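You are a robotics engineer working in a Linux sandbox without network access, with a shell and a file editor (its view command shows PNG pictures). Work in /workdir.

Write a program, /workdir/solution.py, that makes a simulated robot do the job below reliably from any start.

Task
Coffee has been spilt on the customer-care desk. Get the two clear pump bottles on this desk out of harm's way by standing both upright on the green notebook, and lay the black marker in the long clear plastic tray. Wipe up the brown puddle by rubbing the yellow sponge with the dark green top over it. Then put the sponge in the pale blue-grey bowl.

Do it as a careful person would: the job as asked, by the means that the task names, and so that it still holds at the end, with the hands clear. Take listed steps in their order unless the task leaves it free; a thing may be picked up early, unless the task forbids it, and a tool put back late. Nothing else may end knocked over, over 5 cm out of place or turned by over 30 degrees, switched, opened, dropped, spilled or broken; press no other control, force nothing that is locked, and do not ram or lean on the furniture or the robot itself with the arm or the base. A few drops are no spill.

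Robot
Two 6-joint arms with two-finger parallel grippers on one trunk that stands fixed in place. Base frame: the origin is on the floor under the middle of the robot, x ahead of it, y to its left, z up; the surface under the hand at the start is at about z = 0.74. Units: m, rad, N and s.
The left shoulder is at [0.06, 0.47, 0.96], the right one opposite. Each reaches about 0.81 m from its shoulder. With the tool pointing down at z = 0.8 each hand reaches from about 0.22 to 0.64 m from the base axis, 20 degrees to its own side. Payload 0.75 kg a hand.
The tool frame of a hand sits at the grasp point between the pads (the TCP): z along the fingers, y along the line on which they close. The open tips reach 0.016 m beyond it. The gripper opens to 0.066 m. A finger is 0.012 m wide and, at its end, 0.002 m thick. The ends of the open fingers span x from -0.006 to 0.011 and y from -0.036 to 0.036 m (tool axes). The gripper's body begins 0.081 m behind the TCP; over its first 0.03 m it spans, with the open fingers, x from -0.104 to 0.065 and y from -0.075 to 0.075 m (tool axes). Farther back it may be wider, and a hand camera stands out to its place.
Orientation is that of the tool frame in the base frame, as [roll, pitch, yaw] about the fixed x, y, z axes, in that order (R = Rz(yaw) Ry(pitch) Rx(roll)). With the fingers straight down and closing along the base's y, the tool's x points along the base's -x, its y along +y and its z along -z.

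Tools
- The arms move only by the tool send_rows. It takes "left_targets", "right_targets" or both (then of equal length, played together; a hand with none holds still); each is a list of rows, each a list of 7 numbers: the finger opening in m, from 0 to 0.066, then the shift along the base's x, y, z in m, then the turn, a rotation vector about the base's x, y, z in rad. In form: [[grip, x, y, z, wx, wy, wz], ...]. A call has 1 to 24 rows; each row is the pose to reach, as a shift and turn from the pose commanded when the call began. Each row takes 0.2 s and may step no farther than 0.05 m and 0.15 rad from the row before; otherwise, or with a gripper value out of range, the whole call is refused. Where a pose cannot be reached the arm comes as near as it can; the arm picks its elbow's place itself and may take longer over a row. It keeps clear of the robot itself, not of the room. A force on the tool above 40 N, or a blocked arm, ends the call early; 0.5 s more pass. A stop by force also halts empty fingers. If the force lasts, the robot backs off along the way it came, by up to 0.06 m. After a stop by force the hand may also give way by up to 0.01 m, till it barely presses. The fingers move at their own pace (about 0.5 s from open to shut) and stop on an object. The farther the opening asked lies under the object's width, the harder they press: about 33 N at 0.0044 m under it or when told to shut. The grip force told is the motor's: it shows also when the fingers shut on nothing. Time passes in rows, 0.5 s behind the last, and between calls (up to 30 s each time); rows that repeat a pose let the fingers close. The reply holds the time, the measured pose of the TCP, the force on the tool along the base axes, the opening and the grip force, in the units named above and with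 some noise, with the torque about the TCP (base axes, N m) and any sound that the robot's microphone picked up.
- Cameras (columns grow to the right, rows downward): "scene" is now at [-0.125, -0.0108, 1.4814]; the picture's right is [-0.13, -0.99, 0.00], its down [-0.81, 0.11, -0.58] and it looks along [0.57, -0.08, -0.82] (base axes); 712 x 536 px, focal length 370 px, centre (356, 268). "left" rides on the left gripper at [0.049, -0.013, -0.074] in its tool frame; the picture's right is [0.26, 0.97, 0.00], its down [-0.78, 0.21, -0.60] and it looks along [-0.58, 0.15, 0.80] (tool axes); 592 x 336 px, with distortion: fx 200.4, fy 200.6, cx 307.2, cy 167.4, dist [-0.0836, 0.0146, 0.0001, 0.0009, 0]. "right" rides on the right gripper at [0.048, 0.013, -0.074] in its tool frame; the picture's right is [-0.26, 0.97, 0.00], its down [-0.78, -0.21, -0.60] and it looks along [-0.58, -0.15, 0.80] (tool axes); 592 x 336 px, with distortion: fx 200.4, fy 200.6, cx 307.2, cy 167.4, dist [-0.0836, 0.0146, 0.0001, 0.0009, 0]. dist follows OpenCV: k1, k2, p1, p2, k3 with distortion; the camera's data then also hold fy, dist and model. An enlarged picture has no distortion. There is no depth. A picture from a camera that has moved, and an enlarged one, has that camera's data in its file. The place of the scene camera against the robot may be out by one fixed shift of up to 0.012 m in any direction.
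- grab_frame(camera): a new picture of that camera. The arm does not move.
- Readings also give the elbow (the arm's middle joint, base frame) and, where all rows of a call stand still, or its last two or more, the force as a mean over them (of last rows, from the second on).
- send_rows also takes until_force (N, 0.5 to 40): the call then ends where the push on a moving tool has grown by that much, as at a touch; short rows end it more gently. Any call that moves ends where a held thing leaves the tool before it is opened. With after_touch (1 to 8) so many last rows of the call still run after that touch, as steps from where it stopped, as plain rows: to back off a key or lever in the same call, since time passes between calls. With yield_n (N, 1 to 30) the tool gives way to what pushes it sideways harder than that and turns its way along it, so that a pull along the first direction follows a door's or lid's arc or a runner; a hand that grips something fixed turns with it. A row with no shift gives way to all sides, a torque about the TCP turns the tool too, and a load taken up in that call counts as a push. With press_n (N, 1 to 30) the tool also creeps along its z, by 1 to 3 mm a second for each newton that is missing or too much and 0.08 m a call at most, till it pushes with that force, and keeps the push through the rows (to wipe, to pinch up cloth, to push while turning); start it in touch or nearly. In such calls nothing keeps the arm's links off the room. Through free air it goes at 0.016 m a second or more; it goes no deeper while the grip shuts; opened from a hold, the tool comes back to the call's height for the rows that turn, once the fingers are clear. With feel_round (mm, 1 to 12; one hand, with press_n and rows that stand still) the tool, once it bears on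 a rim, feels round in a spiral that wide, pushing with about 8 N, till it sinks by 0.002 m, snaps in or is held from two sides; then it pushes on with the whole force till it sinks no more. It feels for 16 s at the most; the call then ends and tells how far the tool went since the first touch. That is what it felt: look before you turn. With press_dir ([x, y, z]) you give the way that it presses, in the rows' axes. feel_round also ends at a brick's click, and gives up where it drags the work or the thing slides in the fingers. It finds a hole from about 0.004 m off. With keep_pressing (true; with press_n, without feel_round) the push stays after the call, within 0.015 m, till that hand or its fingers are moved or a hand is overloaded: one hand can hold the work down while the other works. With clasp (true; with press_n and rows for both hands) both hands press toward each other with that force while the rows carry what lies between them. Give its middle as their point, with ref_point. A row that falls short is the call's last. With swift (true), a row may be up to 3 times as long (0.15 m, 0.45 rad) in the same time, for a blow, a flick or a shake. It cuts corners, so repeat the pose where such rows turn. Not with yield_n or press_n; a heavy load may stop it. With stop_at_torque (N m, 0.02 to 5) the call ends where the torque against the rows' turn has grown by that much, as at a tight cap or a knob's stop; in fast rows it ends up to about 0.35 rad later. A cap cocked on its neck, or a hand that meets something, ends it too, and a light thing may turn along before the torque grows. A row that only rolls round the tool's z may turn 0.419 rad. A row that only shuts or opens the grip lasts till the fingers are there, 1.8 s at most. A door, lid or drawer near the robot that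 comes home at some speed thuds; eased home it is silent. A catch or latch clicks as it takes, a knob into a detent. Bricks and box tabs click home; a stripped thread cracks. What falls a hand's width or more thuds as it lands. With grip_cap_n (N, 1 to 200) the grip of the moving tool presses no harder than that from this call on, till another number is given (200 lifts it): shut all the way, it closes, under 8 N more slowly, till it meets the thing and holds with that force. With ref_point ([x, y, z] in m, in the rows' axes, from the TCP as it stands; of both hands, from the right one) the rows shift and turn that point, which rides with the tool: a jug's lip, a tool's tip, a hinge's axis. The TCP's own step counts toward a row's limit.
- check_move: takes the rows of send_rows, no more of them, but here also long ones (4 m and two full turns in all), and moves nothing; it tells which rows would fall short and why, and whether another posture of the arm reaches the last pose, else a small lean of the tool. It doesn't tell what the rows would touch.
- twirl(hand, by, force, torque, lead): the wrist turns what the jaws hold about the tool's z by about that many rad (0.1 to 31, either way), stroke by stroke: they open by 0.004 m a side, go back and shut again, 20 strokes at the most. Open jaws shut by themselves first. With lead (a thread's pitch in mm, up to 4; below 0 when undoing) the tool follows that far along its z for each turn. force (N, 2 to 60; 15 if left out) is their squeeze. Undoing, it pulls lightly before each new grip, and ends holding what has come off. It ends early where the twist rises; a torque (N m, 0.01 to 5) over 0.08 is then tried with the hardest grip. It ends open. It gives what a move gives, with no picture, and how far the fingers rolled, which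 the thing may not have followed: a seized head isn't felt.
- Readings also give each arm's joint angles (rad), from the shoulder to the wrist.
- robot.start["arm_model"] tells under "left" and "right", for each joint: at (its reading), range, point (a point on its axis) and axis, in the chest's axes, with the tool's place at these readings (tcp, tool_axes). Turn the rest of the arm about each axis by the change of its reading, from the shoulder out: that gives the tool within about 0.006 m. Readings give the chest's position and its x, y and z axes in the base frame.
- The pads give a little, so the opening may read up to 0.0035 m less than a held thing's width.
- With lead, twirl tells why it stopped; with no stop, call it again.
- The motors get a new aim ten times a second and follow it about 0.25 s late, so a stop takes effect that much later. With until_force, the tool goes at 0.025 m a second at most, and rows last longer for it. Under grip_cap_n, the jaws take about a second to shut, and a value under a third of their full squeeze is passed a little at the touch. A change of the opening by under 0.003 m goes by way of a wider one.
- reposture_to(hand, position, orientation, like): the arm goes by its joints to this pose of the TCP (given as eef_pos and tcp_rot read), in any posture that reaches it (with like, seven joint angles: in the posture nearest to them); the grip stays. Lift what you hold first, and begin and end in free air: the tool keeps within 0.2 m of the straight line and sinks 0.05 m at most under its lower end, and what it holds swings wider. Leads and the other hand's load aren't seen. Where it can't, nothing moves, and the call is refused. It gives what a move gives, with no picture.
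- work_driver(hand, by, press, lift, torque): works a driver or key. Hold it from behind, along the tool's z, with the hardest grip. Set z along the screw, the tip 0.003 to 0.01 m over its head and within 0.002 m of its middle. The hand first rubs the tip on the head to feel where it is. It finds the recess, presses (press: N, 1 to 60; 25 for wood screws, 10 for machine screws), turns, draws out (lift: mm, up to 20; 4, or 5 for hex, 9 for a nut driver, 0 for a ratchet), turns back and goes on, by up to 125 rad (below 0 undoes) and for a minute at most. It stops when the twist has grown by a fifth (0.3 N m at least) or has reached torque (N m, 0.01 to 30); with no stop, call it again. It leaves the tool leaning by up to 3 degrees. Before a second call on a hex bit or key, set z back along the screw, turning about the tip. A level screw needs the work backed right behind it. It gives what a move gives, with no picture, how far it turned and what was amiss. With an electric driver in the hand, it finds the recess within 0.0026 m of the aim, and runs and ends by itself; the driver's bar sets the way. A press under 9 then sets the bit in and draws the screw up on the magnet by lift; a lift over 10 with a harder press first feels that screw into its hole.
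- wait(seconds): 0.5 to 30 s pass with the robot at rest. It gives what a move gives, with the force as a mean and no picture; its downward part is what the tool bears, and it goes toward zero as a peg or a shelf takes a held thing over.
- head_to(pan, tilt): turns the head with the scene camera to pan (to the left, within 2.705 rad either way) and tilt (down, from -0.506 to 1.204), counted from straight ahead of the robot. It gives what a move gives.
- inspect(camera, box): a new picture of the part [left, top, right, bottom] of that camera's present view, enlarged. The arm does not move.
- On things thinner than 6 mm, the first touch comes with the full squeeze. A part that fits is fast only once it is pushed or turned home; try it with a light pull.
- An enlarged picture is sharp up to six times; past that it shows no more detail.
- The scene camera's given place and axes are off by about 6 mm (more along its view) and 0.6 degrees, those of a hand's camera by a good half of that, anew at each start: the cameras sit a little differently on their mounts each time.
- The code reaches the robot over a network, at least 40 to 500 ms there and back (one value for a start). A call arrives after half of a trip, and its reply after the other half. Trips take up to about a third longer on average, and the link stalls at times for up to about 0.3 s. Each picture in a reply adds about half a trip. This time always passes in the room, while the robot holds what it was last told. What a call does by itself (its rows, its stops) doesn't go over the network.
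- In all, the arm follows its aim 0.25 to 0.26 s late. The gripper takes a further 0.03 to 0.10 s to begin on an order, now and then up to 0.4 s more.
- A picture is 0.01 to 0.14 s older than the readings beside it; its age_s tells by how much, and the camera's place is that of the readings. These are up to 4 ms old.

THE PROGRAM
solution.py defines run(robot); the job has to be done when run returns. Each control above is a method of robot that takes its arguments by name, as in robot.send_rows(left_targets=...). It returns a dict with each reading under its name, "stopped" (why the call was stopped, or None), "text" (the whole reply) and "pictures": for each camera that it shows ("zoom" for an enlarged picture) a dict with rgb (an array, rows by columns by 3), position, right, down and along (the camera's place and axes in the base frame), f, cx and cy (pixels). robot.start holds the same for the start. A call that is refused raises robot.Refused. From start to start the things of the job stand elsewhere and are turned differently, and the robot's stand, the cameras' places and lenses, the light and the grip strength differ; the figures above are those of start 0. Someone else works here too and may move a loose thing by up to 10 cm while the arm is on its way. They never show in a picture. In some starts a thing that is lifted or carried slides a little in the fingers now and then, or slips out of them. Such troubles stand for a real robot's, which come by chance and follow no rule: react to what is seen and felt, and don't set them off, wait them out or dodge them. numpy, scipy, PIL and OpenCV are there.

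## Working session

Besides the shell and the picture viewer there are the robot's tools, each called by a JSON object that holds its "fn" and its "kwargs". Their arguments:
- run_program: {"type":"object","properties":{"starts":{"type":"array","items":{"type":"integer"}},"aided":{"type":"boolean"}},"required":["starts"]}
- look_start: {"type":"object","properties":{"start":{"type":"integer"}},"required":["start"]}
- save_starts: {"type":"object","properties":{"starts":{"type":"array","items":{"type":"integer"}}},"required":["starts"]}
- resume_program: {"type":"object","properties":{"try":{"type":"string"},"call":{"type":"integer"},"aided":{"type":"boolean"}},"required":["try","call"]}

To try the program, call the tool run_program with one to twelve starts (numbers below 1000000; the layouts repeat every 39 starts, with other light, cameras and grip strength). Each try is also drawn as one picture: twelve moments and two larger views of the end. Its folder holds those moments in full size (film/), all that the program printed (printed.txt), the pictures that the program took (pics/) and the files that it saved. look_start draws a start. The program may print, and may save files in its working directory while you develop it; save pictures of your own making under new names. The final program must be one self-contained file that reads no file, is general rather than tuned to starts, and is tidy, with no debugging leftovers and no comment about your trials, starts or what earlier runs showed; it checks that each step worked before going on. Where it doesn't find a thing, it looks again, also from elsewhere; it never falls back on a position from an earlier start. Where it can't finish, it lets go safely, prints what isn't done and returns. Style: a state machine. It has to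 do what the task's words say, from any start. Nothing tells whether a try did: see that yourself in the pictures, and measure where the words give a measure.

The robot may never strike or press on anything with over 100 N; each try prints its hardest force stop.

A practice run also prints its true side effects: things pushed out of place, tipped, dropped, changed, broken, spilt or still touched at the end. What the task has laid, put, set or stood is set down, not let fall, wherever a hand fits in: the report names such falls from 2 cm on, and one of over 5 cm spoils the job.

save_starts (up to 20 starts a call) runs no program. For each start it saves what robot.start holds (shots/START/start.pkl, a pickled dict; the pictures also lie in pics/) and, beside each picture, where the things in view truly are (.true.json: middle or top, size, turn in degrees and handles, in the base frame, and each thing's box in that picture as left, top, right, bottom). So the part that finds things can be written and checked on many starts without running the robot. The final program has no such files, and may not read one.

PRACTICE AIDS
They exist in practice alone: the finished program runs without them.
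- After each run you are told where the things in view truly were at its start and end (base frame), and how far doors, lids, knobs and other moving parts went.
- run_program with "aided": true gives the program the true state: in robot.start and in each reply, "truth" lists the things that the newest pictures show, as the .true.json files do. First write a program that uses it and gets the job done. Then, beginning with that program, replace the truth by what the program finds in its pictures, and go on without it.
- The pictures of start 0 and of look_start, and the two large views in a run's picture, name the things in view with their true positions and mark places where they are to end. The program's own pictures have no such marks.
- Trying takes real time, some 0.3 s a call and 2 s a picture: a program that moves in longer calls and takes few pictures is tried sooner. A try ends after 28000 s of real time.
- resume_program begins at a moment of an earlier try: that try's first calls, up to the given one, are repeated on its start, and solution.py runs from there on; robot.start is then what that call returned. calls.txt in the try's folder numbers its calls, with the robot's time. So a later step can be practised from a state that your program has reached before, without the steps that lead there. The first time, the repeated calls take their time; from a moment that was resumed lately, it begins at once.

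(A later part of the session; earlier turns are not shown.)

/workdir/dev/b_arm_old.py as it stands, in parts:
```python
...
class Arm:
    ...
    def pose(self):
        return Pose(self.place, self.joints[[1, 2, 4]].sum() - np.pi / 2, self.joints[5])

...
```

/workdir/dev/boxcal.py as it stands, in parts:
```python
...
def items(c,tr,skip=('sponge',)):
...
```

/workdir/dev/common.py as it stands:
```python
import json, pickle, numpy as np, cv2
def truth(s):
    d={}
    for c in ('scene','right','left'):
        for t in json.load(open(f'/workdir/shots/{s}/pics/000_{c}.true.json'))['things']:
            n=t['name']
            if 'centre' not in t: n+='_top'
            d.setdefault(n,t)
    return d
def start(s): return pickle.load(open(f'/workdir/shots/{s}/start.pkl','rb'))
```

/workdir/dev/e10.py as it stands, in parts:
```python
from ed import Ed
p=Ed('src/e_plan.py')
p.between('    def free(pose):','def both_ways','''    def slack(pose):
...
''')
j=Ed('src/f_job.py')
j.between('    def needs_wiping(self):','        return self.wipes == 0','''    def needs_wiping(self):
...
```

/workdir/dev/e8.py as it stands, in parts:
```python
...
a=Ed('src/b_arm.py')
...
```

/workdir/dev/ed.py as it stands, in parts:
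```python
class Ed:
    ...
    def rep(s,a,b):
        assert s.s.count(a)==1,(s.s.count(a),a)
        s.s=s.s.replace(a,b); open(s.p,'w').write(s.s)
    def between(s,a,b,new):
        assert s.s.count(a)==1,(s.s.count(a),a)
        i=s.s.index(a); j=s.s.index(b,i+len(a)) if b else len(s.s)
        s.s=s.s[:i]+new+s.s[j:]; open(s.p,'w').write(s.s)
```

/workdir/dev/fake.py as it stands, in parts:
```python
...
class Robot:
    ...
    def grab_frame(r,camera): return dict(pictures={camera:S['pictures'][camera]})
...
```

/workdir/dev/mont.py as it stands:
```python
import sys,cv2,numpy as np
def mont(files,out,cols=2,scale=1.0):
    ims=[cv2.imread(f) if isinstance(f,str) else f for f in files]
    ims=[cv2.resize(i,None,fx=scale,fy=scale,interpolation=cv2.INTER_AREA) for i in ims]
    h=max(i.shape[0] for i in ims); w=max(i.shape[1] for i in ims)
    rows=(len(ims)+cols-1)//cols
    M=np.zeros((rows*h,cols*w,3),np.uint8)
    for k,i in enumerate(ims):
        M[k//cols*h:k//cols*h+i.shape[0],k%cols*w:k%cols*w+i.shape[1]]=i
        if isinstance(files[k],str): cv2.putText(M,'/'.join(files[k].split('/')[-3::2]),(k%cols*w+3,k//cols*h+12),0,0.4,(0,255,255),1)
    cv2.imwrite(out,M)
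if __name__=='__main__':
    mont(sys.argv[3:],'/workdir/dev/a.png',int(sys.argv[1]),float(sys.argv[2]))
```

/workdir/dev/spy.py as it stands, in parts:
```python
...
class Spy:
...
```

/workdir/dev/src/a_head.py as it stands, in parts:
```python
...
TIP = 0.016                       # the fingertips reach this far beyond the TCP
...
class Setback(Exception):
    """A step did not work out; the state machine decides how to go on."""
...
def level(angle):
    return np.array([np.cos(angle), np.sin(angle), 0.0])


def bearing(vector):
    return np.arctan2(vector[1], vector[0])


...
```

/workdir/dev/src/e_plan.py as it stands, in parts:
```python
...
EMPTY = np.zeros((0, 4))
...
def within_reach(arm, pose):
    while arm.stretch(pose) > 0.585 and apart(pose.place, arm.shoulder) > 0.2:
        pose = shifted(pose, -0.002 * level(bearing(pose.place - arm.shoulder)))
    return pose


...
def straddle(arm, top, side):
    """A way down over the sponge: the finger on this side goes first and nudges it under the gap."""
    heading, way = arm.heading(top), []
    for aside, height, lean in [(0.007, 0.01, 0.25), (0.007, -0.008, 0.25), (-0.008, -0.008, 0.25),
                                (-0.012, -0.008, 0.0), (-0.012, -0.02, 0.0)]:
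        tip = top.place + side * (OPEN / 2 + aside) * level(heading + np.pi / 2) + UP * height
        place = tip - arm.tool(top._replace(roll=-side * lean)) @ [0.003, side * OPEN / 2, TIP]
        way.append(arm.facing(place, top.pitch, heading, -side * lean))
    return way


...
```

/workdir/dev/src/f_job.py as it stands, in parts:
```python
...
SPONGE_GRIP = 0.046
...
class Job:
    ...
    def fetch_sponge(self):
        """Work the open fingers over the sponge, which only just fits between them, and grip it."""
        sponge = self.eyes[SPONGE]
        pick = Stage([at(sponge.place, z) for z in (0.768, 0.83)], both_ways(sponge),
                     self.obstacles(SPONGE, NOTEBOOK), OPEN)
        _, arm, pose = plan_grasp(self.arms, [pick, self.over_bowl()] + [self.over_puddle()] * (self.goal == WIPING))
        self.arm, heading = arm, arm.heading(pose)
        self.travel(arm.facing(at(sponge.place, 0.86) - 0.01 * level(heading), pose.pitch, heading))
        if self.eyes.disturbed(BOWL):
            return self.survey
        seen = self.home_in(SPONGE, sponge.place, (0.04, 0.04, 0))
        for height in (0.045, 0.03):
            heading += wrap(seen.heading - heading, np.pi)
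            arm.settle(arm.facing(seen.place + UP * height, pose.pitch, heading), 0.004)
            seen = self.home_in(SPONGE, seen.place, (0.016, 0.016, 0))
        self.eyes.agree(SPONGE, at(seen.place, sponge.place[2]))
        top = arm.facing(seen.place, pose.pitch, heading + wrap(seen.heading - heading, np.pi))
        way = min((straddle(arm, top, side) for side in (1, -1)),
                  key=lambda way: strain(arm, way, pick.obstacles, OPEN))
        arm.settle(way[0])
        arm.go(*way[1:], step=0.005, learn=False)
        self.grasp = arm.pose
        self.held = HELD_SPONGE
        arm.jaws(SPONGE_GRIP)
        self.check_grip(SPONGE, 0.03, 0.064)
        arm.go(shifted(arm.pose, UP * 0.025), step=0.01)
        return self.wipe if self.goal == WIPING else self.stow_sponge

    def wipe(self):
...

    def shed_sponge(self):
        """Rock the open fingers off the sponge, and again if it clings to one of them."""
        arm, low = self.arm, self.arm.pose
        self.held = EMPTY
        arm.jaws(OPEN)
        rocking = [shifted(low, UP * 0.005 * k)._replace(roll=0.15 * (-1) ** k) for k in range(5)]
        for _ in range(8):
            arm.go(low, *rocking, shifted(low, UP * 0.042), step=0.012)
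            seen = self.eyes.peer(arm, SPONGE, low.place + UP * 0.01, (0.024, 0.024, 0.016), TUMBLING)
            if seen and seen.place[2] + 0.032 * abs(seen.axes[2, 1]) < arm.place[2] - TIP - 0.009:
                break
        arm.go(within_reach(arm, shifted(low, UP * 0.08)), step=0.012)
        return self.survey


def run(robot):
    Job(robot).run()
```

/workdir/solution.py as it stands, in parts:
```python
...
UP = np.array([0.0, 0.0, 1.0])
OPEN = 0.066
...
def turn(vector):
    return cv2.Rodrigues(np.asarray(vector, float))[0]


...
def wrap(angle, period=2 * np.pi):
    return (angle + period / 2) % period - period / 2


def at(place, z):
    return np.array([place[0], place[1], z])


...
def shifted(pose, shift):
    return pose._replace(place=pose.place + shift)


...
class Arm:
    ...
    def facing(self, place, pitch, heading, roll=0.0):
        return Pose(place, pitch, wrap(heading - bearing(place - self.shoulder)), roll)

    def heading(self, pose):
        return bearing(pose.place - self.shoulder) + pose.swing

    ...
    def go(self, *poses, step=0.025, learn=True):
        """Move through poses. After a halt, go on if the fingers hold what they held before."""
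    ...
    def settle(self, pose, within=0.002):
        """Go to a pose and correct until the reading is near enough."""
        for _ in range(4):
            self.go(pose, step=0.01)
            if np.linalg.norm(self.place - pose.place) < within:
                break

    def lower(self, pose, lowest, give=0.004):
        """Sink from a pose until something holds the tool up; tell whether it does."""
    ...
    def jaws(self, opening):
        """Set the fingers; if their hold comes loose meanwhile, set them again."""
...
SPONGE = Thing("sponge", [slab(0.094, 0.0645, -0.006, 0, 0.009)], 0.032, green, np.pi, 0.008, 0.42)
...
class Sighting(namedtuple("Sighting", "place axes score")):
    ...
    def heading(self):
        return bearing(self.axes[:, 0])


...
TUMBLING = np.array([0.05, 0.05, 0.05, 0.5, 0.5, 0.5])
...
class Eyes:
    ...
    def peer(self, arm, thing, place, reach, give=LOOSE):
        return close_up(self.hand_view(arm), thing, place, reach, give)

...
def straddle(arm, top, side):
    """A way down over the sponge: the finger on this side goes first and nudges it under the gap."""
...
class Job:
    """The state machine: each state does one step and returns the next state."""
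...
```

```bash
cd /workdir/dev && for f in probe3.py probe4.py probe5.py; do echo "== $f"; cut -c1-240 $f | head -40; done
```

```text
== probe3.py

def run(robot):
    R,L=Arm(robot,'right'),Arm(robot,'left'); ims=[]
    def zoom(cam,place,k):
        v=View(robot.grab_frame(camera=cam)['pictures'][cam]); size=np.array(v.rgb.shape[1::-1]); half=size/2/k; m=np.clip(v.pixels(place),half,size-half)
        r=robot.inspect(camera=cam,box=np.round(np.r_[m-half,m+half]).astype(int).tolist()); ims.append(cv2.resize(np.uint8(r['pictures']['zoom']['rgb'])[...,::-1],(592,336)))
        print([(t['centre'],t['top_z'],t['corners']) for t in r['truth'] if t['name']=='sponge'])
    print(R.place,R.pose,R.gap); c=R.place-UP*.018
    zoom('right',c+R.axes[:,1]*.03,6); zoom('right',c-R.axes[:,1]*.03,6)
    p=L.facing(np.array([.2,.12,.9]),.6,bearing(c-[.2,.12,0]))
    L.go(shifted(p,UP*.1),p); zoom('left',c,6)
    p=L.facing(np.array([.40,.04,.84]),.9,bearing(c-[.40,.04,0]))
    L.go(shifted(L.pose,[.1,.1,.05]),shifted(p,[0,.1,.08]),p); zoom('left',c,4)
    cv2.imwrite('z.png',np.vstack([np.hstack(ims[:2]),np.hstack(ims[2:])]))
== probe4.py

def sp(tag):
    t=SPY.T['sponge']; k=np.array(t['corners']); d=max(k[1]-k[0],k[2]-k[1],key=lambda d:np.hypot(*d[:2]))
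    say('SP',tag,t['centre'],'top',t['top_z'],'z',k[:,2],'h%.0f'%np.degrees(bearing(d))); return Sighting(at(t['centre'],.772),turn(UP*bearing(d)),1)
OFF=[0,0,0]; _str=straddle
def straddle(arm,top,side):
    return _str(arm,top._replace(place=top.place+side*OFF[0]*level(arm.heading(top)+np.pi/2)+UP*OFF[1],swing=top.swing+OFF[2]),side)
_pg=plan_grasp; LEAN=[0]
def plan_grasp(arms,stages):
    c,a,p=_pg(arms,stages[:1]); return c,a,best_facing(a,DOWN-LEAN[0],stages[0])[1]
Eyes.agree=lambda *a:None
_jaws=Arm.jaws
def jaws(s,o):
    if o==SPONGE_GRIP: SPY.grab_frame(camera=s.side); sp('entered')
    _jaws(s,o)
Arm.jaws=jaws


Arm.jaws=_jaws
def run(robot):
    global SPY,SPONGE_GRIP
    SPY=Spy(robot); J=Job(SPY); T=SPY.T; J.begin(); J.goal=STOWING; J.puddle=np.array([[.4,0,.74]])
    S=lambda n,d=0:Sighting(np.array(T[n]['centre']),turn(UP*np.radians(T[n].get('yaw',0)+d)),1)
    J.eyes.known.update(notebook=[S('notebook',90)],bowl=[S('plastic bowl')],tray=[S('acrylic pen tray')],bottle=[S(n) for n in ('front sanitizer bottle','back sanitizer bottle')])
    home=sp('start'); J.eyes.known['sponge']=[home]; SPONGE_GRIP=.052; J.fetch_sponge(); a=J.arm; SPY.state='wipe'; H=a.heading(a.pose); z=J.grasp.place[2]
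    P=lambda x,y,dz:a.facing(at(home.place,z+dz)+turn(UP*H)@[x,y,0],DOWN,H)
    def rel():
        t=SPY.T['sponge']; k=np.array(t['corners']); d=max(k[1]-k[0],k[2]-k[1],key=lambda d:np.hypot(*d[:2]))
        return np.round(1000*(t['centre']-a.place)@turn(UP*a.heading(a.pose))),round(np.degrees(wrap(bearing(d)-a.heading(a.pose),np.pi))),round(t['top_z']-t['centre'][2],3)
    for g in [.052]*11+[0]:
        a.go(P(0,0,-.002),step=.01,learn=False); a.jaws(OPEN); a.go(shifted(a.pose,UP*.033),step=.012); line=[]
        def st(): SPY.grab_frame(camera=a.side); return SPY.T['sponge']['top_z']
        top=st(); line.append(top)
        for k in range(3):
            if top<.775: break
            a.jaws(.052); line+=['|',a.squeeze,SPY.T['sponge']['top_z']]
            if a.squeeze<.8: a.jaws(.004); line+=[a.squeeze,a.gap,st()]
            a.jaws(OPEN); top=st(); line+=['open',top]
        f=J.eyes.peer(a,SPONGE,at(a.place,.772),(.04,.04,0))
        say('CYCLE',*line,*rel())
== probe5.py

def sp(tag):
    t=SPY.T['sponge']; k=np.array(t['corners']); d=max(k[1]-k[0],k[2]-k[1],key=lambda d:np.hypot(*d[:2]))
    say('SP',tag,t['centre'],'top',t['top_z'],'z',k[:,2],'h%.0f'%np.degrees(bearing(d))); return Sighting(at(t['centre'],.772),turn(UP*bearing(d)),1)
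OFF=[0,0,0]; _str=straddle
def straddle(arm,top,side):
    return _str(arm,top._replace(place=top.place+side*OFF[0]*level(arm.heading(top)+np.pi/2)+UP*OFF[1],swing=top.swing+OFF[2]),side)
_pg=plan_grasp; LEAN=[0]
def plan_grasp(arms,stages):
    c,a,p=_pg(arms,stages[:1]); return c,a,best_facing(a,DOWN-LEAN[0],stages[0])[1]
Eyes.agree=lambda *a:None
_jaws=Arm.jaws
def jaws(s,o):
    if o==SPONGE_GRIP: SPY.grab_frame(camera=s.side); sp('entered')
    _jaws(s,o)
Arm.jaws=jaws


Arm.jaws=_jaws
def run(robot):
    global SPY,SPONGE_GRIP
    SPY=Spy(robot); J=Job(SPY); T=SPY.T; J.begin(); J.goal=STOWING; J.puddle=np.array([[.4,0,.74]])
    S=lambda n,d=0:Sighting(np.array(T[n]['centre']),turn(UP*np.radians(T[n].get('yaw',0)+d)),1)
    J.eyes.known.update(notebook=[S('notebook',90)],bowl=[S('plastic bowl')],tray=[S('acrylic pen tray')],bottle=[S(n) for n in ('front sanitizer bottle','back sanitizer bottle')])
    home=sp('start'); J.eyes.known['sponge']=[home]
    _,a,p=_pg(J.arms,[Stage([at(home.place,z) for z in (.768,.83)],both_ways(home),J.obstacles(SPONGE,NOTEBOOK),OPEN)]); J.arm=a; H=a.heading(p); SPY.state='wipe'
    J.travel(a.facing(at(home.place,.82),DOWN,H)); sg=-np.sign(p.swing)
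    def rel():
        t=SPY.T['sponge']; k=np.array(t['corners']); d=max(k[1]-k[0],k[2]-k[1],key=lambda d:np.hypot(*d[:2]))
        return '%s %d %d q%.1f'%(np.round(1000*(t['centre']-a.place)@turn(UP*a.heading(a.pose))).astype(int),round(np.degrees(wrap(bearing(d)-a.heading(a.pose),np.pi))),round(1000*(t['top_z']-t['centre'][2])),a.squeeze)
    for v in [(0,.048,.012,.022,0),(0,.048,.02,.022,0),(0,.036,.016,.01,0),(1.571,.06,.014,.026,0),(1.571,.06,.022,.026,0),(1.571,.045,.018,.012,0),(.785,.066,.022,.02,1),(.785,.066,.022,.012,1)]:
        yaw,wide,depth,shut,corner=v; f=J.eyes.peer(a,SPONGE,at(SPY.T['sponge']['centre'],.772),(.024,.024,0))
        if f is None or SPY.T['sponge']['top_z']>.79: break
        h0=H+wrap(f.heading-H,np.pi); h=h0+yaw*sg; off=turn(UP*h0)@[.0477-.019,sg*(.0327-.019),0]*corner; a.grip=wide; z=f.place[2]+TIP-depth
        a.go(a.facing(f.place+off+UP*.03,DOWN,h)); a.go(a.facing(at(f.place+off,z),DOWN,h),step=.007,learn=False); z1=a.place[2]; r0=rel(); a.jaws(shut); r1=rel()
        P=lambda x,y,dz:a.facing(at(home.place+off,z1+dz)+turn(UP*H)@[x,y,0],DOWN,H+yaw*sg); r2=r3='-'
        try:
            a.go(shifted(a.pose,UP*.03),step=.01); r2=rel()
            if SPY.T['sponge']['centre'][2]>.764:
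                a.go(P(0,0,.03),P(0,0,-.005),P(.025,0,-.005),P(-.025,.01,-.005),P(.025,-.01,-.005),P(0,0,-.005),P(0,0,.03),step=.01,learn=False); SPY.wait(seconds=3); r3=rel()
```

```bash
cd /workdir/dev && cat > probe10.py <<'E'

def run(robot):
    global SPY
    SPY=Spy(robot); J=Job(SPY); a=J.arm=min(J.arms,key=lambda a:a.place[2]); a.grip=.046; SPY.state='wipe'
    out=open('res.txt','w',buffering=1)
    low=a.pose; H=a.heading(low); A=turn(UP*H)
    a.go(shifted(low,UP*.02),step=.01)
    def P(x,z,y=0,roll=0,dp=0): return a.facing(low.place+A@[x,y,z],low.pitch+dp,H,roll)
    V=dict(
     rock=[P(0,.005*k,roll=.15*(-1)**k) for k in range(5)],
     zig15=[P(.015*(-1)**k,.002+.003*k) for k in range(9)],
     zig28=[P(.028*(-1)**k,.005+.005*k) for k in range(5)],
     slide=[P(.015,.002),P(.045,.025),P(.045,.042)],
     pitch=[P(0,.003+.005*k,dp=.3*(-1)**k) for k in range(5)],
    )
    for o in (.066,.0645,.063):
      for name,way in V.items():
        a.lower(P(0,.012),low.place[2]-.012,give=.003); a.jaws(o); g=a.gap; SPY.grab_frame(camera=a.side); t0=SPY.T['sponge']
        a.go(*way,P(0,.042),step=.01); SPY.grab_frame(camera=a.side); t=SPY.T['sponge']
        print(SPY.n,o,g,name,'top0',t0['top_z'],'top',t['top_z'],'c',np.round(1000*(t['centre']-low.place)@A),'bowl',SPY.T['plastic bowl']['centre'],file=out)
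        a.grip=OPEN
        if t['top_z']>.79: a.go(P(0,.015),step=.01); a.jaws(OPEN); a.go(*V['zig28'][1:],P(0,.042),step=.01)
        s=J.eyes.peer(a,SPONGE,low.place+UP*.01,(.024,.024,.008),TUMBLING); t=SPY.T['sponge']
        if t['top_z']<.79:
            top=a.facing(at(s.place,t['centre'][2]+.016),low.pitch,H+wrap(s.heading-H,np.pi)); w=straddle(a,top,1 if (s.place-low.place)@A[:,1]>0 else -1)
            a.settle(w[0]); a.go(*w[1:],step=.006,learn=False)
        else: a.go(P(0,0),step=.01)
        a.jaws(.046); a.go(shifted(a.pose,UP*.015),P(0,.02),step=.01)
        if not a.gripping: print('lost',file=out); return
E
cat src/*.py spy.py probe10.py > ../solution.py
```

```text
(no output)
```

{"fn": "resume_program", "kwargs": {"try": "028_start16", "call": 169, "aided": true}}

```text
start 16: the program crashed; ended at 673 s after 186 calls; force stops 1, the hardest at 40 N; side effects: bowl is still touched; sponge is still touched; picture: runs/033_start16/film.png
truly, at the start (base frame, m): front sanitizer bottle middle [0.487, -0.079, 0.835], turned -8.0 degrees; notebook middle [0.356, 0.12, 0.746], turned -10.0 degrees; back sanitizer bottle middle [0.662, -0.107, 0.831], turned 33.0 degrees; marker middle [0.43, -0.333, 0.749], turned -180.0 degrees; acrylic pen tray top [0.352, -0.43, 0.743], turned 180.0 degrees; sponge middle [0.261, -0.081, 0.756]; plastic bowl middle [0.274, -0.264, 0.768], turned 83.0 degrees; front sanitizer bottle pump middle [0.484, -0.082, 0.95], slid to -0.0 (shut 0.0, open 0.013); marker cap middle [0.429, -0.38, 0.75], turned -180.0 degrees; acrylic pen tray middle [0.352, -0.43, 0.764], turned 180.0 degrees; extension card middle [0.51, 0.16, 0.74], turned -94.0 degrees; back sanitizer bottle pump middle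 [0.665, -0.105, 0.942], slid to -0.0 (shut 0.0, open 0.013); tick key middle [0.582, -0.37, 0.758], slid to 0.0 (shut 0.0, open 0.003); tab key middle [0.575, -0.389, 0.757], slid to 0.0 (shut 0.0, open 0.003); escape key middle [0.594, -0.352, 0.759], slid to 0.0 (shut 0.0, open 0.003); caps key middle [0.566, -0.406, 0.756], slid to 0.0 (shut 0.0, open 0.003)
truly, at the end (base frame, m): front sanitizer bottle middle [0.36, 0.171, 0.848], turned 14.0 degrees; notebook middle [0.356, 0.12, 0.746], turned -10.0 degrees; back sanitizer bottle middle [0.359, 0.071, 0.844], turned 63.0 degrees; marker middle [0.361, -0.43, 0.753], turned 95.0 degrees; acrylic pen tray top [0.352, -0.43, 0.743], turned -180.0 degrees; sponge middle [0.271, -0.267, 0.762]; plastic bowl middle [0.272, -0.269, 0.768], turned 117.0 degrees; marker cap middle [0.314, -0.434, 0.754], turned 95.0 degrees; acrylic pen tray middle [0.352, -0.43, 0.764], turned -180.0 degrees; control key middle [0.541, -0.434, 0.754], slid to 0.0 (shut 0.0, open 0.003); caps key middle [0.566, -0.406, 0.756], slid to 0.0 (shut 0.0, open 0.003); tab key middle [0.575, -0.389, 0.757], slid to 0.0 (shut 0.0, open 0.003); shift key middle [0.559, -0.424, 0.755], slid to 0.0 (shut 0.0, open 0.003); letter q key middle [0.595, -0.402, 0.757], slid to 0.0 (shut 0.0, open 0.003); letter a key middle [0.588, -0.42, 0.756], slid to 0.0 (shut 0.0, open 0.003); letter z key middle [0.585, -0.441, 0.755], slid to 0.0 (shut 0.0, open 0.003)
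truly, parts that move: front sanitizer bottle pump slides from 0 (shut) to 13 (open) mm: -0 at the start, -0 to -0 on the way, -0 at the end; back sanitizer bottle pump slides from 0 (shut) to 13 (open) mm: -0 at the start, -0 to -0 on the way, -0 at the end; tick key slides from 0 (shut) to 3 (open) mm: 0 at the start, 0 to 0 on the way, 0 at the end; tab key slides from 0 (shut) to 3 (open) mm: 0 at the start, 0 to 0 on the way, 0 at the end; escape key slides from 0 (shut) to 3 (open) mm: 0 at the start, 0 to 0 on the way, 0 at the end; caps key slides from 0 (shut) to 3 (open) mm: 0 at the start, 0 to 0 on the way, 0 at the end; shift key slides from 0 (shut) to 3 (open) mm: 0 at the start, 0 to 0 on the way, 0 at the end; letter z key slides from 0 (shut) to 3 (open) mm: 0 at the start, 0 to 0 on the way, 0 at the end
Traceback (most recent call last):
  File "solution.py", line 1389, in run
    a.lower(P(0,.012),low.place[2]-.012,give=.003); a.jaws(o); g=a.gap; SPY.grab_frame(camera=a.side); t0=SPY.T['sponge']
    ~~~~~~~^^^^^^^^^^^^^^^^^^^^^^^^^^^^^^^^^^^^^^^
  File "solution.py", line 1340, in f
    r=g(s,*a,**k); say(*fmt(s,a,r)); return r
  File "solution.py", line 254, in lower
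    self.go(pose._replace(place=at(pose.place, height)), step=0.005, learn=False)
    ~~~~~~~^^^^^^^^^^^^^^^^^^^^^^^^^^^^^^^^^^^^^^^^^^^^^^^^^^^^^^^^^^^^^^^^^^^^^^
  File "solution.py", line 1340, in f
    r=g(s,*a,**k); say(*fmt(s,a,r)); return r
  File "solution.py", line 235, in go
    return self.follow([self.inverse(pose) for pose in path], learn)
           ~~~~~~~~~~~^^^^^^^^^^^^^^^^^^^^^^^^^^^^^^^^^^^^^^^^^^^^^^
  File "solution.py", line 1357, in _follow
    _fo(s,path,learn); d['end']=s.inverse(s.pose); d['q']=s.posture
    ~~~^^^^^^^^^^^^^^
  File "solution.py", line 218, in follow
    self.play([self.forward(q) for q in aims])
    ~~~~~~~~~^^^^^^^^^^^^^^^^^^^^^^^^^^^^^^^^^
  File "solution.py", line 202, in play
    raise (Halt if "left the tool" in why or self.stretch(self.pose) > 0.55 else Setback)(why)
<run_path>.Setback: stopped in row 6 (right hand): the force on the tool passed its limit at 40 N (the readings are from after the stop); the commanded pose is now the measured one
```

```bash
cd /workdir/dev; cat ../runs/033*/res.txt
```

```text
11 0.066 0.0655 rock top0 0.776 top 0.777 c [-1.  2. -0.] bowl [0.273, -0.265, 0.768]
25 0.066 0.066 zig15 top0 0.777 top 0.78 c [-11.   0.   1.] bowl [0.266, -0.276, 0.768]
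42 0.066 0.0659 zig28 top0 0.781 top 0.777 c [-25.  -3.  -0.] bowl [0.261, -0.283, 0.768]
58 0.066 0.0658 slide top0 0.776 top 0.777 c [-2. -2. -0.] bowl [0.273, -0.266, 0.768]
74 0.066 0.0659 pitch top0 0.778 top 0.787 c [-1.  3.  5.] bowl [0.27, -0.261, 0.768]
99 0.0645 0.0646 rock top0 0.777 top 0.816 c [-1.  0. 39.] bowl [0.276, -0.268, 0.768]
117 0.0645 0.0646 zig15 top0 0.781 top 0.825 c [ 2. -1. 35.] bowl [0.28, -0.262, 0.768]
135 0.0645 0.0646 zig28 top0 0.788 top 0.827 c [20.  0. 24.] bowl [0.303, -0.236, 0.768]
152 0.0645 0.0642 slide top0 0.801 top 0.842 c [10.  1. 32.] bowl [0.303, -0.237, 0.768]
172 0.0645 0.0643 pitch top0 0.778 top 0.832 c [-12.  -1.  33.] bowl [0.267, -0.27, 0.768]
```

```bash
cd /workdir/dev && for r in 028_start16 030_start31 028_start11 030_start35 028_start23; do echo $r; grep -E ' go r|jaws|STATE (shed|fetch_sp)' ../runs/$r/out.txt | sed -E 's/.*STATE (\w+).*/\n[\1]/; s/.*jaws (\S+) gap 0.0([0-9]+).*/J:\2/; s/.*gap 0.0([0-9]+).*/\1/' | tr '\n' ' '; echo; done; grep -E 'jaws|TEXT' ../runs/033*/out.txt | cut -c1-60 | head -40 | tr '\n' ';'
```

```text
028_start16
66 66 66 66 66 66 66 66 66 66 J:314 314 314 314 314 314 314 314 314 314 314 314 314 314 314 J:66 66 66 66 66 66 66 66 66 J:314 314 314 314 314 314 314 314 314 314 314 314 314 314 314 314 314 J:66 66 66 4 4 4 4 4 401 41 4 J:157 157 157 157 157 157 157 157 157 157 J:206 206 J:206 206 656  [fetch_sponge] 656 656 656 656 656 J:474 473 473 473 473 474 474 474 474 473 473 473 473 474 474 475 476 475  [shed_sponge] J:66 66 66 66 66 66 66 66 
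030_start31
659 J:314 J:659 659 659 659 659 659 J:318 318 318 318 318 318 318 318 318 318 318 318 314 314 314 J:655 655 655 396 396 396 396 396 396 396 403 396 J:155 155 155 155 155 155 155 155 155 155 J:189 189 J:189 204 659  [fetch_sponge] 659 659 659 659 659 J:477 474 474 474 474 477 477 477 477 474 474 474 474 474 477 477 477 477  [shed_sponge] J:655 655 659 659 655 
028_start11
66 66 66 66 66 66 J:313 313 313 313 313 313 313 313 313 313 313 313 313 313 313 J:66 66 66 66 66 66 66 66 J:313 313 313 313 313 313 313 313 313 313 313 313 313 313 313 J:66 66 66 4 4 4 4 4 394 403 4 J:158 158 158 158 158 158 158 158 158 158 158 158 158 J:214 214 J:214 217 66  [fetch_sponge] 66 66 66 66 66 J:471 471 471 471 471 471 474 474 471 471 471 471 471 471 471 477 474 477  [shed_sponge] J:657 657 657 657 657 
030_start35
661 J:311 J:661 661 661 661 661 661 J:314 314 314 314 314 314 314 314 314 314 314 314 314 314 314 314 314 J:661 661 661 4 4 4 4 4 4 4 4 J:157 157 157 157 157 157 157 157 157 157 157 J:21 21 J:21 216 655  [fetch_sponge] 655 655 655 655 655 J:473 47 47 47 47 473 473 473 473 47 47 47 47 47 473 473 476 473  [shed_sponge] J:661 661 661 661 
028_start23
66 66 66 66 66 66 J:31 31 31 31 31 31 31 31 31 31 31 31 31 31 31 31 J:66 66 66 66 66 66 66 66 J:31 31 31 31 31 31 31 31 31 31 31 31 31 31 31 31 J:66 66 66 399 399 399 399 399 396 386 399 J:158 158 158 158 158 158 158 158 158 158 158 J:191 191 J:191 218 66  [fetch_sponge] 66 66 66 66 66 J:465 465 465 465 465 465 469 465 465 465 465 465 465 465 469 469 469  [shed_sponge] J:657 657 657 657 
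7  jaws 0.066 gap 0.0655 0.1;15  jaws 0.046 gap 0.0472 4.7;21  jaws 0.066 gap 0.066 0.6;30 TEXT stopped in row 2 (right hand): the held thing left t;31  jaws 0.046 gap 0.0475 4.5;38  jaws 0.066 gap 0.0659 0.1;47 TEXT stopped in row 2 (right hand): the held thing left t;48  jaws 0.046 gap 0.0464 4.8;55  jaws 0.066 gap 0.0658 0.1;62  jaws 0.046 gap 0.0475 5.3;68  jaws 0.066 gap 0.0659 0.3;79 TEXT stopped in row 2 (right hand): the held thing left t;80 TEXT stopped in row 2 (right hand): the held thing left t;81 TEXT stopped in row 2 (right hand): the held thing left t;82 TEXT stopped in row 2 (right hand): the held thing left t;83 TEXT stopped in row 2 (right hand): the held thing left t;84  jaws 0.046 gap 0.0502 2.5;85 TEXT stopped in row 2 (right hand): the held thing left t;86 TEXT stopped in row 2 (right hand): the held thing left t;87 TEXT stopped in row 2 (right hand): the held thing left t;88  jaws 0.046 gap 0.047 4.1;95  jaws 0.0645 gap 0.0646 0.2;101  jaws 0.066 gap 0.0644 0.5;106  jaws 0.046 gap 0.0475 5.5;113  jaws 0.0645 gap 0.0646 0.1;119  jaws 0.066 gap 0.0646 0.2;124  jaws 0.046 gap 0.0468 6.4;131  jaws 0.0645 gap 0.0646 0.1;137  jaws 0.066 gap 0.0648 0.5;142  jaws 0.046 gap 0.0473 6.0;149  jaws 0.0645 gap 0.0642 0.1;154  jaws 0.066 gap 0.0642 0.1;159  jaws 0.046 gap 0.0476 5.1;166  jaws 0.0645 gap 0.0643 0.1;174  jaws 0.066 gap 0.0646 0.5;179 TEXT stopped in row 2 (right hand): the held thing left ;180  jaws 0.046 gap 0.0475 5.8;186 TEXT stopped in row 6 (right hand): the force on the too;
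```

```bash
cd /workdir/dev && cut -c1-200 ../runs/032_start24/printed.txt | head -12; grep STAGE ../runs/031*/out.txt | cut -c1-130; python - <<'E'
from lib import *
xs=[]
for s in range(39):
    try: T=truth(s)
    except Exception as e: print(s,e); continue
    T=T if isinstance(T,dict) else {t['name']:t for t in T}
    t=T['sponge']; k=np.array(t['corners']); d=max(k[1]-k[0],k[2]-k[1],key=lambda d:np.hypot(*d[:2]))
    xs.append((t['centre'][0],t['centre'][1],s,round(np.degrees(wrap(bearing(d),np.pi))),k[:,0].min()))
print(*sorted(xs)[:12],sep='\n')
E
```

```text
1 0 seen z 0.7687 roll 0.019 err [-0.5 12.3 21.6] moved [0. 0. 0.] 0.772 | cam (np.float64(0.81), array([-8. , -5.1, -4.5]), np.float64(0.05))
1 0.004 seen z 0.7640 roll 0.025 err [-0.3 12.   7.3] moved [0. 0. 0.] 0.772 | cam (np.float64(0.96), array([-0.1, -1.9,  0.7]), np.float64(0.05))
1 0.007 seen z 0.7690 roll 0.024 err [-1.4 15.1 14.7] moved [0. 0. 0.] 0.772 | cam (np.float64(0.84), array([-8.5, -2.5, -4. ]), np.float64(0.06))
1 0.01 seen z 0.7690 roll 0.022 err [ 1.3 13.2 10.9] moved [0. 0. 0.] 0.772 | cam (np.float64(0.78), array([-8.1, -3.8, -4.2]), np.float64(0.06))
1 -0.004 seen z 0.7687 roll 0.021 err [-1.3 10.3 22.2] moved [0. 0. 0.] 0.772 | cam (np.float64(0.84), array([-7.6, -4.2, -3.5]), np.float64(0.05))
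-1 -0.004 seen z 0.7646 roll 0.023 err [ 2.2  2.5 -1.3] moved [ 3. 11.  0.] 0.772 | cam (np.float64(0.95), array([16.3, 14. , 10. ]), np.float64(0.07))
-1 0.004 seen z 0.7698 roll 0.020 err [ 1.5  2.6 -0.3] moved [ 2. 15.  0.] 0.772 | cam (np.float64(0.96), array([ 5.4, 14.2,  5.2]), np.float64(0.07))
1 -0.007 seen z 0.7697 roll 0.019 err [ 0.8 -5.1 33.5] moved [0. 0. 0.] 0.772 | cam (np.float64(0.66), array([-6. , -3.3, -3.4]), np.float64(0.05))
-1 0.007 seen z 0.7660 roll 0.013 err [1.9 0.2 0. ] moved [ 135. -173. -696.] 0.103 | cam None
Traceback (most recent call last):
(0.251, -0.094, 19, 37, np.float64(0.197))
(0.253, -0.131, 21, 9, np.float64(0.204))
(0.258, 0.06, 14, -82, np.float64(0.222))
(0.261, -0.081, 16, 33, np.float64(0.207))
(0.262, -0.07, 18, 74, np.float64(0.22))
(0.262, -0.004, 24, -76, np.float64(0.222))
(0.263, -0.084, 13, 45, np.float64(0.21))
(0.265, -0.082, 11, 48, np.float64(0.213))
(0.267, -0.071, 28, 6, np.float64(0.219))
(0.269, 0.184, 29, 45, np.float64(0.216))
(0.271, -0.042, 12, -4, np.float64(0.224))
(0.271, 0.024, 10, -29, np.float64(0.217))
```

```bash
cd /workdir/dev && cp -r src src_v5 && cat ed.py && python - <<'E'
from ed import Ed
e=Ed('src/e_plan.py')
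e.rep('''[(0.007, 0.01, 0.25), (0.007, -0.008, 0.25), (-0.008, -0.008, 0.25),
                                (-0.012, -0.008, 0.0), (-0.012, -0.02, 0.0)]:
        tip = top.place + side * (OPEN / 2 + aside) * level(heading + np.pi / 2) + UP * height
''','''[(0.007, 0.012, 0.35), (0.007, -0.009, 0.35), (-0.008, -0.009, 0.35),
                                (-0.012, -0.009, 0.0), (-0.012, -0.021, 0.0)]:
        tip = (top.place + side * (OPEN / 2 + aside) * level(heading + np.pi / 2)
               + UP * (height + 0.009 * np.cos(top.pitch)))
''')
e=Ed('src/f_job.py')
e.rep('''        top = arm.facing(seen.place, pose.pitch, heading + wrap(seen.heading - heading, np.pi))
''','''        top = arm.facing(at(seen.place, (seen.place[2] + 2 * sponge.place[2]) / 3), pose.pitch,
                         heading + wrap(seen.heading - heading, np.pi))
''')
e.rep('''        arm.settle(way[0])
        arm.go(*way[1:], step=0.005, learn=False)
''','''        arm.settle(way[0])
        if np.linalg.norm(arm.place - way[0].place) > 0.007:
            raise Setback("the hand is held off the sponge")
        arm.go(*way[1:3], step=0.005, learn=False)
        seen = self.eyes.peer(arm, SPONGE, top.place, (0.016, 0.016, 0.008), TUMBLING)
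        if seen and seen.score > 0.6 and abs(seen.axes[2, 1]) > 0.25:
            raise Setback("the sponge is tipping")
        arm.go(*way[3:], step=0.005, learn=False)
''')
e.between('''    def shed_sponge(self):''','''def run(robot):''','''    def shed_sponge(self):
        """Rock the open fingers off the sponge, and again until it is seen to lie free below them."""
        arm, low = self.arm, self.arm.pose
        self.held = EMPTY
        rocking = [shifted(low, UP * 0.006 * k)._replace(roll=(0.1 + 0.03 * k) * (-1) ** k) for k in range(1, 8)]
        for attempt in range(8):
            if attempt:
                arm.lower(shifted(low, UP * 0.025), low.place[2])
                arm.jaws(SPONGE_GRIP)
            arm.jaws(OPEN)
            arm.go(*[pose for pose in rocking if pose.place[2] > arm.place[2]], shifted(low, UP * 0.045), step=0.012)
            seen = self.eyes.peer(arm, SPONGE, low.place + UP * 0.02, (0.024, 0.024, 0.024), TUMBLING)
            if (seen and abs(wrap(seen.heading - arm.heading(low), np.pi)) < 0.5
                    and seen.place[2] + 0.032 * abs(seen.axes[2, :2]).sum() < arm.place[2] - TIP - 0.009):
                break
        arm.go(within_reach(arm, shifted(low, UP * 0.08)), step=0.012)
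        return self.survey


''')
E
tail -30 src/f_job.py; sh build.sh; python fake.py 3 2>&1 | tail -5
```

```text
class Ed:
    def __init__(s,p): s.p='/workdir/dev/'+p; s.s=open(s.p).read()
    def rep(s,a,b):
        assert s.s.count(a)==1,(s.s.count(a),a)
        s.s=s.s.replace(a,b); open(s.p,'w').write(s.s)
    def between(s,a,b,new):
        assert s.s.count(a)==1,(s.s.count(a),a)
        i=s.s.index(a); j=s.s.index(b,i+len(a)) if b else len(s.s)
        s.s=s.s[:i]+new+s.s[j:]; open(s.p,'w').write(s.s)
        """Take the sponge over the bowl and, if the desk is clean, set it down inside."""
        desk = self.grasp.place[2]
        pose = self.bring(SPONGE, BOWL, self.over_bowl)
        if self.needs_wiping():
            return self.wipe
        self.arm.lower(pose._replace(place=at(pose.place, desk + 0.02)), desk - 0.012, give=0.003)
        self.eyes[SPONGE] = self.eyes[BOWL]
        return self.shed_sponge

    def shed_sponge(self):
        """Rock the open fingers off the sponge, and again until it is seen to lie free below them."""
        arm, low = self.arm, self.arm.pose
        self.held = EMPTY
        rocking = [shifted(low, UP * 0.006 * k)._replace(roll=(0.1 + 0.03 * k) * (-1) ** k) for k in range(1, 8)]
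        for attempt in range(8):
            if attempt:
                arm.lower(shifted(low, UP * 0.025), low.place[2])
                arm.jaws(SPONGE_GRIP)
            arm.jaws(OPEN)
            arm.go(*[pose for pose in rocking if pose.place[2] > arm.place[2]], shifted(low, UP * 0.045), step=0.012)
            seen = self.eyes.peer(arm, SPONGE, low.place + UP * 0.02, (0.024, 0.024, 0.024), TUMBLING)
            if (seen and abs(wrap(seen.heading - arm.heading(low), np.pi)) < 0.5
                    and seen.place[2] + 0.032 * abs(seen.axes[2, :2]).sum() < arm.place[2] - TIP - 0.009):
                break
        arm.go(within_reach(arm, shifted(low, UP * 0.08)), step=0.012)
        return self.survey


def run(robot):
    Job(robot).run()
The job is done.
ok 233 moves 592 s
```

```bash
cd /workdir/dev && python - <<'E'
from ed import Ed
e=Ed('src/f_job.py')
e.rep("roll=(0.1 + 0.03 * k) * (-1) ** k","roll=0.2 * (-1) ** k")
e.rep("abs(seen.axes[2, :2]).sum()","abs(seen.axes[2, 1])")
E
sh build.sh
```

```text
(no output)
```

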